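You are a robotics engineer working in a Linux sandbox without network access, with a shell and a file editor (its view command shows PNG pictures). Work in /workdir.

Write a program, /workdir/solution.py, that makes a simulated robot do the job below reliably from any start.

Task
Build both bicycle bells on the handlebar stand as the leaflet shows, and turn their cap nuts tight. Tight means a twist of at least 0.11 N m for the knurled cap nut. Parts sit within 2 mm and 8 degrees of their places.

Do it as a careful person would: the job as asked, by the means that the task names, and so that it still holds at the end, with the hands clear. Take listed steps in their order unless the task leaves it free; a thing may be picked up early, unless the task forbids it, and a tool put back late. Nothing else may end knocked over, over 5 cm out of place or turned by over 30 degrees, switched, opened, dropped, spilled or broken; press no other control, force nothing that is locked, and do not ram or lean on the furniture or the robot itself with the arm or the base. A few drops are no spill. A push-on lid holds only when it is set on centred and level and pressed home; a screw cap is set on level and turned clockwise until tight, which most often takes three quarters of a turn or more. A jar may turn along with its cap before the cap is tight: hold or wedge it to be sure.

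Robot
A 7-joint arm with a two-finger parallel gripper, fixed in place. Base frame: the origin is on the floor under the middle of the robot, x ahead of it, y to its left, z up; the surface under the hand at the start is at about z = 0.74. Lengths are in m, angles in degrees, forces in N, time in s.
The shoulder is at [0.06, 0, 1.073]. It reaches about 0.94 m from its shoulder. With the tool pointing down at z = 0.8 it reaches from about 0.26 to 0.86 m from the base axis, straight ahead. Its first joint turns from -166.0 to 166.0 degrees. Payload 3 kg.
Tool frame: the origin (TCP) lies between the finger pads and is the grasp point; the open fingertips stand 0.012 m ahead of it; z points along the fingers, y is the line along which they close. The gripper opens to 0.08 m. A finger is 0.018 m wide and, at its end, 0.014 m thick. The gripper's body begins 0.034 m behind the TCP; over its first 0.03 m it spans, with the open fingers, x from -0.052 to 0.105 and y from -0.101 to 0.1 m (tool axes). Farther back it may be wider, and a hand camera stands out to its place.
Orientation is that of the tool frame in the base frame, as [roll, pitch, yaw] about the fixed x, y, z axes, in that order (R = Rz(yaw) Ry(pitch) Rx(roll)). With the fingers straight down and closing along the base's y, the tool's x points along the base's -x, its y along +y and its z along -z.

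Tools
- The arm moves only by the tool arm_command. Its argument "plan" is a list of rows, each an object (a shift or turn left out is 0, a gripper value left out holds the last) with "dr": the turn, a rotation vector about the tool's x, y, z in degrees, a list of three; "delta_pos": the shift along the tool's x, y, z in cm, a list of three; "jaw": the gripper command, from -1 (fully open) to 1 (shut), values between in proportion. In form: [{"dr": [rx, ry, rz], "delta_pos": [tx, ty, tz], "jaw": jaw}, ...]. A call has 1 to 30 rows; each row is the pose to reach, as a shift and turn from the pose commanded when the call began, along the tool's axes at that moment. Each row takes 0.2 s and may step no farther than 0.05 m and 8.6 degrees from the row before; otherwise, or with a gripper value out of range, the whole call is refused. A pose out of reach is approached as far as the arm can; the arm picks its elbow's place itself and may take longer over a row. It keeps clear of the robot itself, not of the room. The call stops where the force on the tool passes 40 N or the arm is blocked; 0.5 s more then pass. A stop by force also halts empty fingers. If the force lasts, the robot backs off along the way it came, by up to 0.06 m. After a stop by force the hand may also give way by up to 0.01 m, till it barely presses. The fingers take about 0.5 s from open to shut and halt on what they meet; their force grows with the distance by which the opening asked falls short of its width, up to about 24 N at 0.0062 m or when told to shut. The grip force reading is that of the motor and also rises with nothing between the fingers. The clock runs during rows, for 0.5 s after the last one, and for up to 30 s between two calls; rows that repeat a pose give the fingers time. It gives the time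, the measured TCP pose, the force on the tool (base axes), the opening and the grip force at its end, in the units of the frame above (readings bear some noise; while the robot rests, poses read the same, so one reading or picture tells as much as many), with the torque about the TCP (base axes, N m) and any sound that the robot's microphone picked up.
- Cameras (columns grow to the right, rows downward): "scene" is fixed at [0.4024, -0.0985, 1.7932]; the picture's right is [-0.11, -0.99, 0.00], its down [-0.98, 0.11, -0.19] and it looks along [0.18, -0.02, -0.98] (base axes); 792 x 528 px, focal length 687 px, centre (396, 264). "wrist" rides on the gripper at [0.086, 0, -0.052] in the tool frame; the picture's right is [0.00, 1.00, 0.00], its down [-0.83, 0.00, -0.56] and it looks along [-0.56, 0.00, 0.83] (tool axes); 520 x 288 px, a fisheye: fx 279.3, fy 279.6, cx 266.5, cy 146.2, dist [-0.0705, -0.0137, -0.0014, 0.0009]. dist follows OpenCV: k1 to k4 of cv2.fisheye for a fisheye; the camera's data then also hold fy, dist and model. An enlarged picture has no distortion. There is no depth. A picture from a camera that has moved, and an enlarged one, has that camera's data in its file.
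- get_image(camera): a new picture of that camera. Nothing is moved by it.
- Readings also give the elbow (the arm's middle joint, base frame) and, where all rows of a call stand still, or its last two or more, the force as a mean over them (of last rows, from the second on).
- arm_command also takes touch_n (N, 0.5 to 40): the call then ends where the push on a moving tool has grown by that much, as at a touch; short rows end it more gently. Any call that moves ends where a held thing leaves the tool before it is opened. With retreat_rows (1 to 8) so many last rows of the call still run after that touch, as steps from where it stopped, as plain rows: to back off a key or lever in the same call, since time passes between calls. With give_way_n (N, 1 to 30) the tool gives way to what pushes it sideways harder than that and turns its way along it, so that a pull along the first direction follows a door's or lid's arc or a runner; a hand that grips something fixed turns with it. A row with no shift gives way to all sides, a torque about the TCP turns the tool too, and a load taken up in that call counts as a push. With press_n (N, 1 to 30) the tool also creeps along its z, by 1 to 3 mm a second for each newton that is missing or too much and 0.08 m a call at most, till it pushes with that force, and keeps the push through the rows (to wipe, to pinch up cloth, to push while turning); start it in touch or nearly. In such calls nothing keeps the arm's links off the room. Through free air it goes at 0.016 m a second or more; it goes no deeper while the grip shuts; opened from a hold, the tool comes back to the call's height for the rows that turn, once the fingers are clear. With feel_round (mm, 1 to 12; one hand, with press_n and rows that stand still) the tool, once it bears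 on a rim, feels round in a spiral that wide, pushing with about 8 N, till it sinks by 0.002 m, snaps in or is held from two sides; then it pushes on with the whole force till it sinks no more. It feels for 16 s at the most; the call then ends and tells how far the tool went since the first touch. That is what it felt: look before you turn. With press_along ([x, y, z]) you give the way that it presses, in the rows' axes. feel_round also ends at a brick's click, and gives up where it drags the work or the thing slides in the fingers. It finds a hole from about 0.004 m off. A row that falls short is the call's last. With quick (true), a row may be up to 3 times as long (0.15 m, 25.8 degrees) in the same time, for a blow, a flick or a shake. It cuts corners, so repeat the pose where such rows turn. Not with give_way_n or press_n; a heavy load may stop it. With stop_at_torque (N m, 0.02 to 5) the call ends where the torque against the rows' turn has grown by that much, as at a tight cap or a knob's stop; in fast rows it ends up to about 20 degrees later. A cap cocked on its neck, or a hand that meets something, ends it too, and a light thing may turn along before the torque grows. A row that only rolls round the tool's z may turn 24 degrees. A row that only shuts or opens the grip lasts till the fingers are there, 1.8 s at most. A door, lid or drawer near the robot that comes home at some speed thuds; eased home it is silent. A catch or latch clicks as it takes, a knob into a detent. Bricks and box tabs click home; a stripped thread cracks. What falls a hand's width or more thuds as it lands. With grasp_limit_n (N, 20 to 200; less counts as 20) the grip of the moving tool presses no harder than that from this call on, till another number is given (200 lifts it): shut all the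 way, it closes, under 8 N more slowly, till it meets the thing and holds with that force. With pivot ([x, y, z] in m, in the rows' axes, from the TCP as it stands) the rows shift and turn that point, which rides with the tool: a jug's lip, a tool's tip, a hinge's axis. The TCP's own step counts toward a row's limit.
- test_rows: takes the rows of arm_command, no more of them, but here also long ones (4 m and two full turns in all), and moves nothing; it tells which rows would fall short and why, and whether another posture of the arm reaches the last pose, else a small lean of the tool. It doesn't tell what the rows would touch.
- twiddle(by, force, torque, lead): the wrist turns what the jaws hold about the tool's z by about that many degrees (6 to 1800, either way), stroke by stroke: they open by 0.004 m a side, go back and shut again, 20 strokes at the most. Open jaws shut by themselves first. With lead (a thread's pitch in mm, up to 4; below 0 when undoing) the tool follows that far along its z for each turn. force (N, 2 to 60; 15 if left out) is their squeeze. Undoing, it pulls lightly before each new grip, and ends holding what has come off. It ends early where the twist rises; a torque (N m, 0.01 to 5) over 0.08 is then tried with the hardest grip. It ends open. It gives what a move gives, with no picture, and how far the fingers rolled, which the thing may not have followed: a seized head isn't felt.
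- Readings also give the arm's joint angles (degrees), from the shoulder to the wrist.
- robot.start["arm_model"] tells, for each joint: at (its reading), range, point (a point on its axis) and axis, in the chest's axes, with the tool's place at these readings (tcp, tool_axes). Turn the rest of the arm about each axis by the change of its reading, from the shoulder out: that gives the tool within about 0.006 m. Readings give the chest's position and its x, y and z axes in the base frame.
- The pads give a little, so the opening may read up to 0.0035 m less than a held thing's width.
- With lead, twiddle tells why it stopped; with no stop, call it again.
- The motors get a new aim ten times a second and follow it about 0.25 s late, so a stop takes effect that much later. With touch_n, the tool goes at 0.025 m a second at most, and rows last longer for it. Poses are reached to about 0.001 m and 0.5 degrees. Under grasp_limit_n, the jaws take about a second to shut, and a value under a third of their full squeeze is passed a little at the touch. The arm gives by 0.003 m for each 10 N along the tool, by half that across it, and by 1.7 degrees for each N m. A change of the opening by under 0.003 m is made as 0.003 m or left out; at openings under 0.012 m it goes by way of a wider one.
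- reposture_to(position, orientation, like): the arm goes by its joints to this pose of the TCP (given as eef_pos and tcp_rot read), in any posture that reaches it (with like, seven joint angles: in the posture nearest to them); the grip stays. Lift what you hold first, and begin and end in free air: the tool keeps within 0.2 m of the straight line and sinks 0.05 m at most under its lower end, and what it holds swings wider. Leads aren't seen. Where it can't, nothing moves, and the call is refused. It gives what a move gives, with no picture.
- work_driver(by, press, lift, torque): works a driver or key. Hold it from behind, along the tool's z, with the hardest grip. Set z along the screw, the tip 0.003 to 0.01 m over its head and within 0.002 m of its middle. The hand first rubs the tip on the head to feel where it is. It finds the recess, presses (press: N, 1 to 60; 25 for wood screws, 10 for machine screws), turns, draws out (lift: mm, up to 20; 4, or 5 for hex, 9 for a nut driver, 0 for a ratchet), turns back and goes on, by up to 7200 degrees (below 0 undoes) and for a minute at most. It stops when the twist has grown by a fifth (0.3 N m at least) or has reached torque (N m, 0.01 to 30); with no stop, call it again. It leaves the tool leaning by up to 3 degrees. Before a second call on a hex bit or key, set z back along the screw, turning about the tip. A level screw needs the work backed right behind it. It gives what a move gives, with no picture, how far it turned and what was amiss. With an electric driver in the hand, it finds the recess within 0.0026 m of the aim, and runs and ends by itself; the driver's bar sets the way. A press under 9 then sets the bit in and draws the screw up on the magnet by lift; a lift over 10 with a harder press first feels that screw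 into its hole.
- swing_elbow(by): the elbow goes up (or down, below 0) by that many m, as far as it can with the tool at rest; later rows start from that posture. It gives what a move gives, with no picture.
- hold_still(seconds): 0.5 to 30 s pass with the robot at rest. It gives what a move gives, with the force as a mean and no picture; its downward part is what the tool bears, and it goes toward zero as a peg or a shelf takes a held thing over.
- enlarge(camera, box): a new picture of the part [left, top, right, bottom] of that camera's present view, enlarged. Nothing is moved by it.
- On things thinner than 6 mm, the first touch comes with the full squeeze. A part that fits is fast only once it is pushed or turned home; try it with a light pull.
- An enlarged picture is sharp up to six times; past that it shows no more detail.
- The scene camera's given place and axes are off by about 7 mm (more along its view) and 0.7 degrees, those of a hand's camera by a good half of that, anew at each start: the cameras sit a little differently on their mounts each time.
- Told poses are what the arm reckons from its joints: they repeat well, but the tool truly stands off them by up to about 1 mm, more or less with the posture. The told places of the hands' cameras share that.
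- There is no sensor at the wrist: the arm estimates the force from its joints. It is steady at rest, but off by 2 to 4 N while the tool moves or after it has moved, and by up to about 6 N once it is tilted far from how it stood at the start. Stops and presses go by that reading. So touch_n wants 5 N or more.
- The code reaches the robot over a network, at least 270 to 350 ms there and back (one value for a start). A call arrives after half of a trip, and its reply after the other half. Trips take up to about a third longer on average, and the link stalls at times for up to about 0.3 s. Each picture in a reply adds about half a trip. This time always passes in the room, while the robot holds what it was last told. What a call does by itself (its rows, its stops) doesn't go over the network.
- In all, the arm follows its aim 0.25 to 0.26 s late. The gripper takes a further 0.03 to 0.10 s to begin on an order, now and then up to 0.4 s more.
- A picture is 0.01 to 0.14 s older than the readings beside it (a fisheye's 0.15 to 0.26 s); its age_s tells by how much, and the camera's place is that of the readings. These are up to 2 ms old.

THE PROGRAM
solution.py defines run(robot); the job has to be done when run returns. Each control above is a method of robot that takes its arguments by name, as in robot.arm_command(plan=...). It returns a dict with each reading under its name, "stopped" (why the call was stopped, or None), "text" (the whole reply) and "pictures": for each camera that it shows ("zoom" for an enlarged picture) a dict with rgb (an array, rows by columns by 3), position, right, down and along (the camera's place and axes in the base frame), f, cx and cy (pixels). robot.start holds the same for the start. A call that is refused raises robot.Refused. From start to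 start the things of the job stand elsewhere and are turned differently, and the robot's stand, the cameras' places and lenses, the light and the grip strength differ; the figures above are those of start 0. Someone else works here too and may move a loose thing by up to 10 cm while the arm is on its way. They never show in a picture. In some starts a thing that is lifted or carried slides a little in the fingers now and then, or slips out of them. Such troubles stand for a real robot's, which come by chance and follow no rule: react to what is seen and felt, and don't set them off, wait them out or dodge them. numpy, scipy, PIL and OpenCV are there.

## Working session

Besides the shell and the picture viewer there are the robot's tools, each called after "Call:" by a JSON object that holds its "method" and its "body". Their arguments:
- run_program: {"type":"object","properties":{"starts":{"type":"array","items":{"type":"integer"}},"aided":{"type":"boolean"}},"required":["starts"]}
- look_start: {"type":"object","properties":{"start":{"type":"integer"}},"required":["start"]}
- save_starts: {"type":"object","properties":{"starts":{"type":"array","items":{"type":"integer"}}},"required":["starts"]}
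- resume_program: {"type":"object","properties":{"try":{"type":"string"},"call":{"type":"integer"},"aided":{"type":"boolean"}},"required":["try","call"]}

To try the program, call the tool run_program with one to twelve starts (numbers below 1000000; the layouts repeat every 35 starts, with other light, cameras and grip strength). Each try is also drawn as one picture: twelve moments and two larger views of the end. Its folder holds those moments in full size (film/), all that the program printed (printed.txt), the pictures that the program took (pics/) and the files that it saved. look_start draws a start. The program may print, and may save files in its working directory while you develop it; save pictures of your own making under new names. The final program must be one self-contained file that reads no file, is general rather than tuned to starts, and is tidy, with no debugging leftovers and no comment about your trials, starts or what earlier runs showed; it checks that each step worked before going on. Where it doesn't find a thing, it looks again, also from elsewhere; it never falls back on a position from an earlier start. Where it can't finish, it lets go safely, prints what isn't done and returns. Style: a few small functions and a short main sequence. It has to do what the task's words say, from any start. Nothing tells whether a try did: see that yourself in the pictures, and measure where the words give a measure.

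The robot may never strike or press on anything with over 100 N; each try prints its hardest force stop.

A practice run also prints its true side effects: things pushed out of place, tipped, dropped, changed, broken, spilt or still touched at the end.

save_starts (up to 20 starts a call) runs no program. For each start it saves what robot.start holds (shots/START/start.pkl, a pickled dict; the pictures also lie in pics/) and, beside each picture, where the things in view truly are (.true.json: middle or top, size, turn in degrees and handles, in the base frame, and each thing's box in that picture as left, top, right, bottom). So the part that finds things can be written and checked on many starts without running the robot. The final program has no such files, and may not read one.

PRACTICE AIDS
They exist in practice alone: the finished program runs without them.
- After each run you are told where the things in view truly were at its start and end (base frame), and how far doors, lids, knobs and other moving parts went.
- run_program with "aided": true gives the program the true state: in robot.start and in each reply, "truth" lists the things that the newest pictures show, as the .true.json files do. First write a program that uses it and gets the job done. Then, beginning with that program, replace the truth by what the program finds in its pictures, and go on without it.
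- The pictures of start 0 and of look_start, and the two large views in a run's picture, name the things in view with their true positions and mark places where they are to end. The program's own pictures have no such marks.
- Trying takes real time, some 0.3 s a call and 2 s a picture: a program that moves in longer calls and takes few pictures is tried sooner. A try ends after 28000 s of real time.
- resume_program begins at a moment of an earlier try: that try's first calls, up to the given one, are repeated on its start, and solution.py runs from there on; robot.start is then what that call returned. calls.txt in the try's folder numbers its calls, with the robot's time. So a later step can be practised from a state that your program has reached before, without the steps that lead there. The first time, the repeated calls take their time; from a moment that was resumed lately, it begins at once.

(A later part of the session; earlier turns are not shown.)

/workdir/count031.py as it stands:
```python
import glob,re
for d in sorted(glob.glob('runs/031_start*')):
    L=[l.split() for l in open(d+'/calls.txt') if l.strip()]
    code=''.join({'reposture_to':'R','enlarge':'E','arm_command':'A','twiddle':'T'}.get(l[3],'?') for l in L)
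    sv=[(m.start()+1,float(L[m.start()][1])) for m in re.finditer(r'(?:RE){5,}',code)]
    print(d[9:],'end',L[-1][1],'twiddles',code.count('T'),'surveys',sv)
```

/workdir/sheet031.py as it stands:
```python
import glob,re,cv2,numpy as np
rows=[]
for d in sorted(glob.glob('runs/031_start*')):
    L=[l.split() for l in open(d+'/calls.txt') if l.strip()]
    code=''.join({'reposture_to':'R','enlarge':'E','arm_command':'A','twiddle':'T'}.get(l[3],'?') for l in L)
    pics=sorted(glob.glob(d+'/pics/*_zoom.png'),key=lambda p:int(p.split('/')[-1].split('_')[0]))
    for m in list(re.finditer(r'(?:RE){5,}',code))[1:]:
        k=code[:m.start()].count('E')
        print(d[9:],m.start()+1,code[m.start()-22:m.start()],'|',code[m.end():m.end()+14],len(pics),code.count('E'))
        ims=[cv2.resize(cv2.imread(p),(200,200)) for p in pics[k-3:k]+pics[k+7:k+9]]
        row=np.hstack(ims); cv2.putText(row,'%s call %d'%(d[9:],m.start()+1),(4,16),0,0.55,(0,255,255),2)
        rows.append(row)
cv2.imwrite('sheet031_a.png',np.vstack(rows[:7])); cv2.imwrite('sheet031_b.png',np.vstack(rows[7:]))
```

View /workdir/sheet031_a.png

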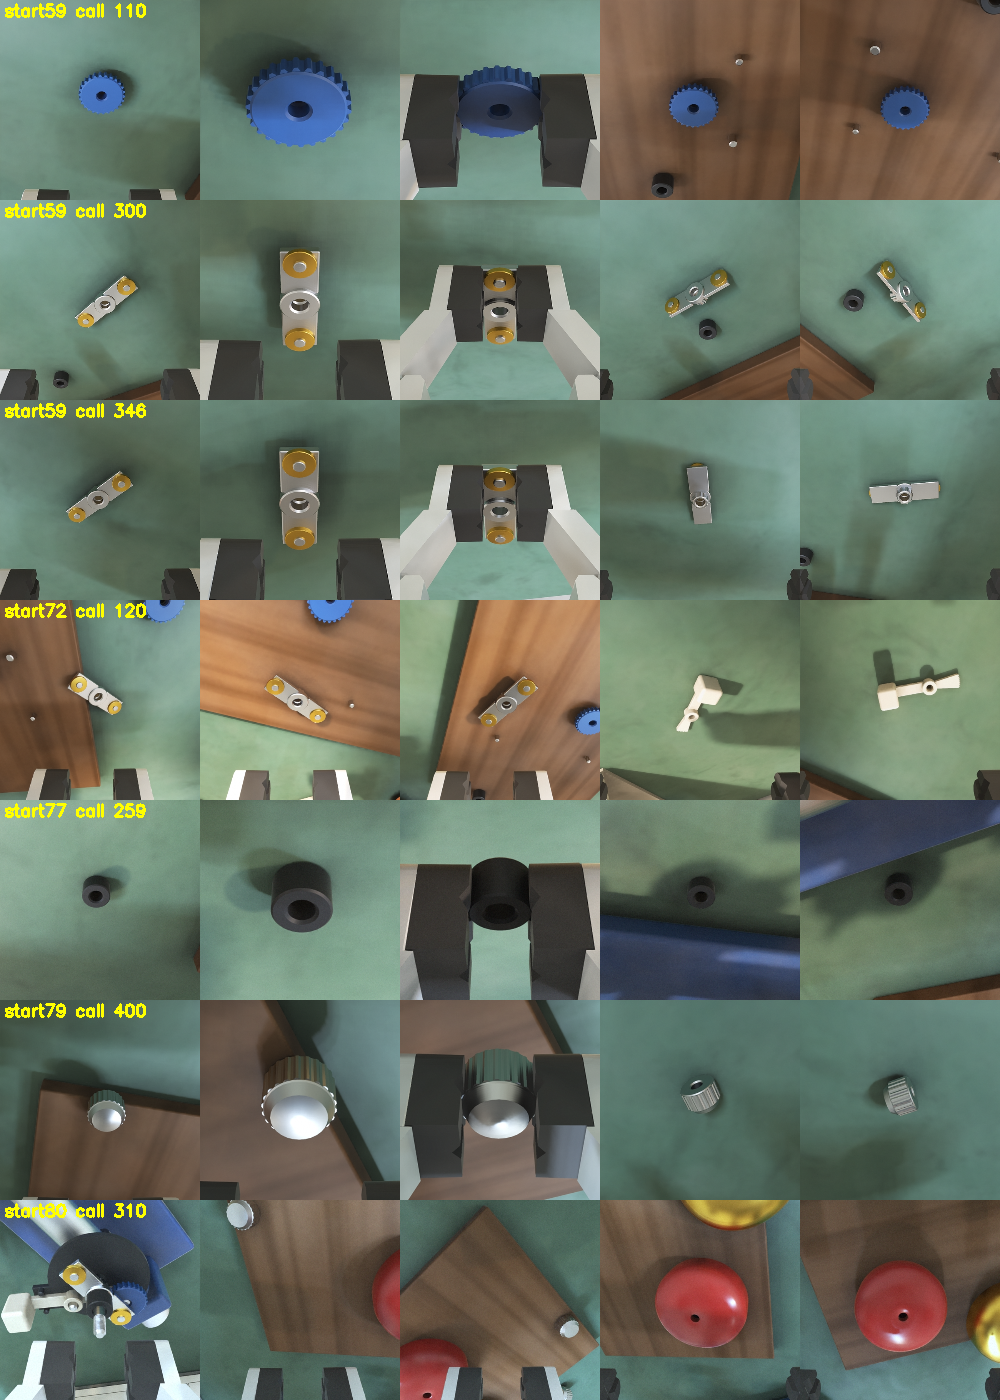

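View /workdir/sheet031_b.png

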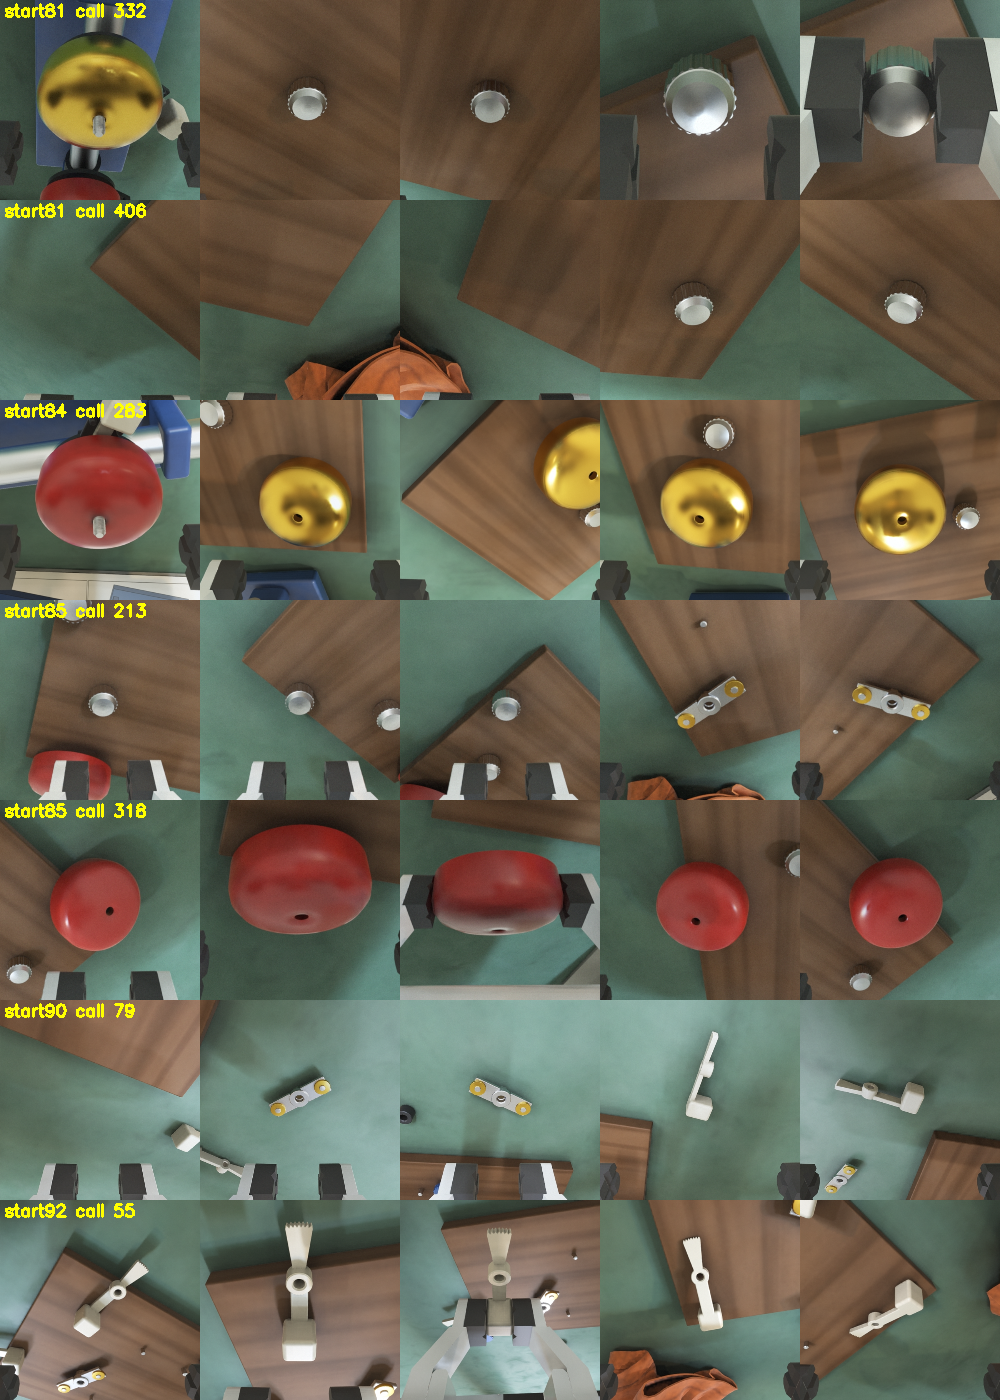

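```bash
cd /workdir && for s in 59 72 76 77 79 80 81 84 85 86 90 92; do echo "$s: $(ls -d runs/*_start$s | tr '\n' ' ') shots: $(ls -d shots/$s 2>/dev/null) same file: $(cmp -s solution.py runs/031_start$s/solution.py && echo yes || echo no)"; done; rm -f count031.py sheet031.py; md5sum solution.py
```

```text
59: runs/031_start59  shots:  same file: yes
72: runs/031_start72  shots:  same file: yes
76: runs/031_start76  shots:  same file: yes
77: runs/031_start77  shots:  same file: yes
79: runs/031_start79  shots:  same file: yes
80: runs/031_start80  shots:  same file: yes
81: runs/031_start81  shots:  same file: yes
84: runs/031_start84  shots:  same file: yes
85: runs/031_start85  shots:  same file: yes
86: runs/031_start86  shots:  same file: yes
90: runs/031_start90  shots:  same file: yes
92: runs/031_start92  shots:  same file: yes
b2028d33b337ff9e88522238e7957a84  solution.py
```

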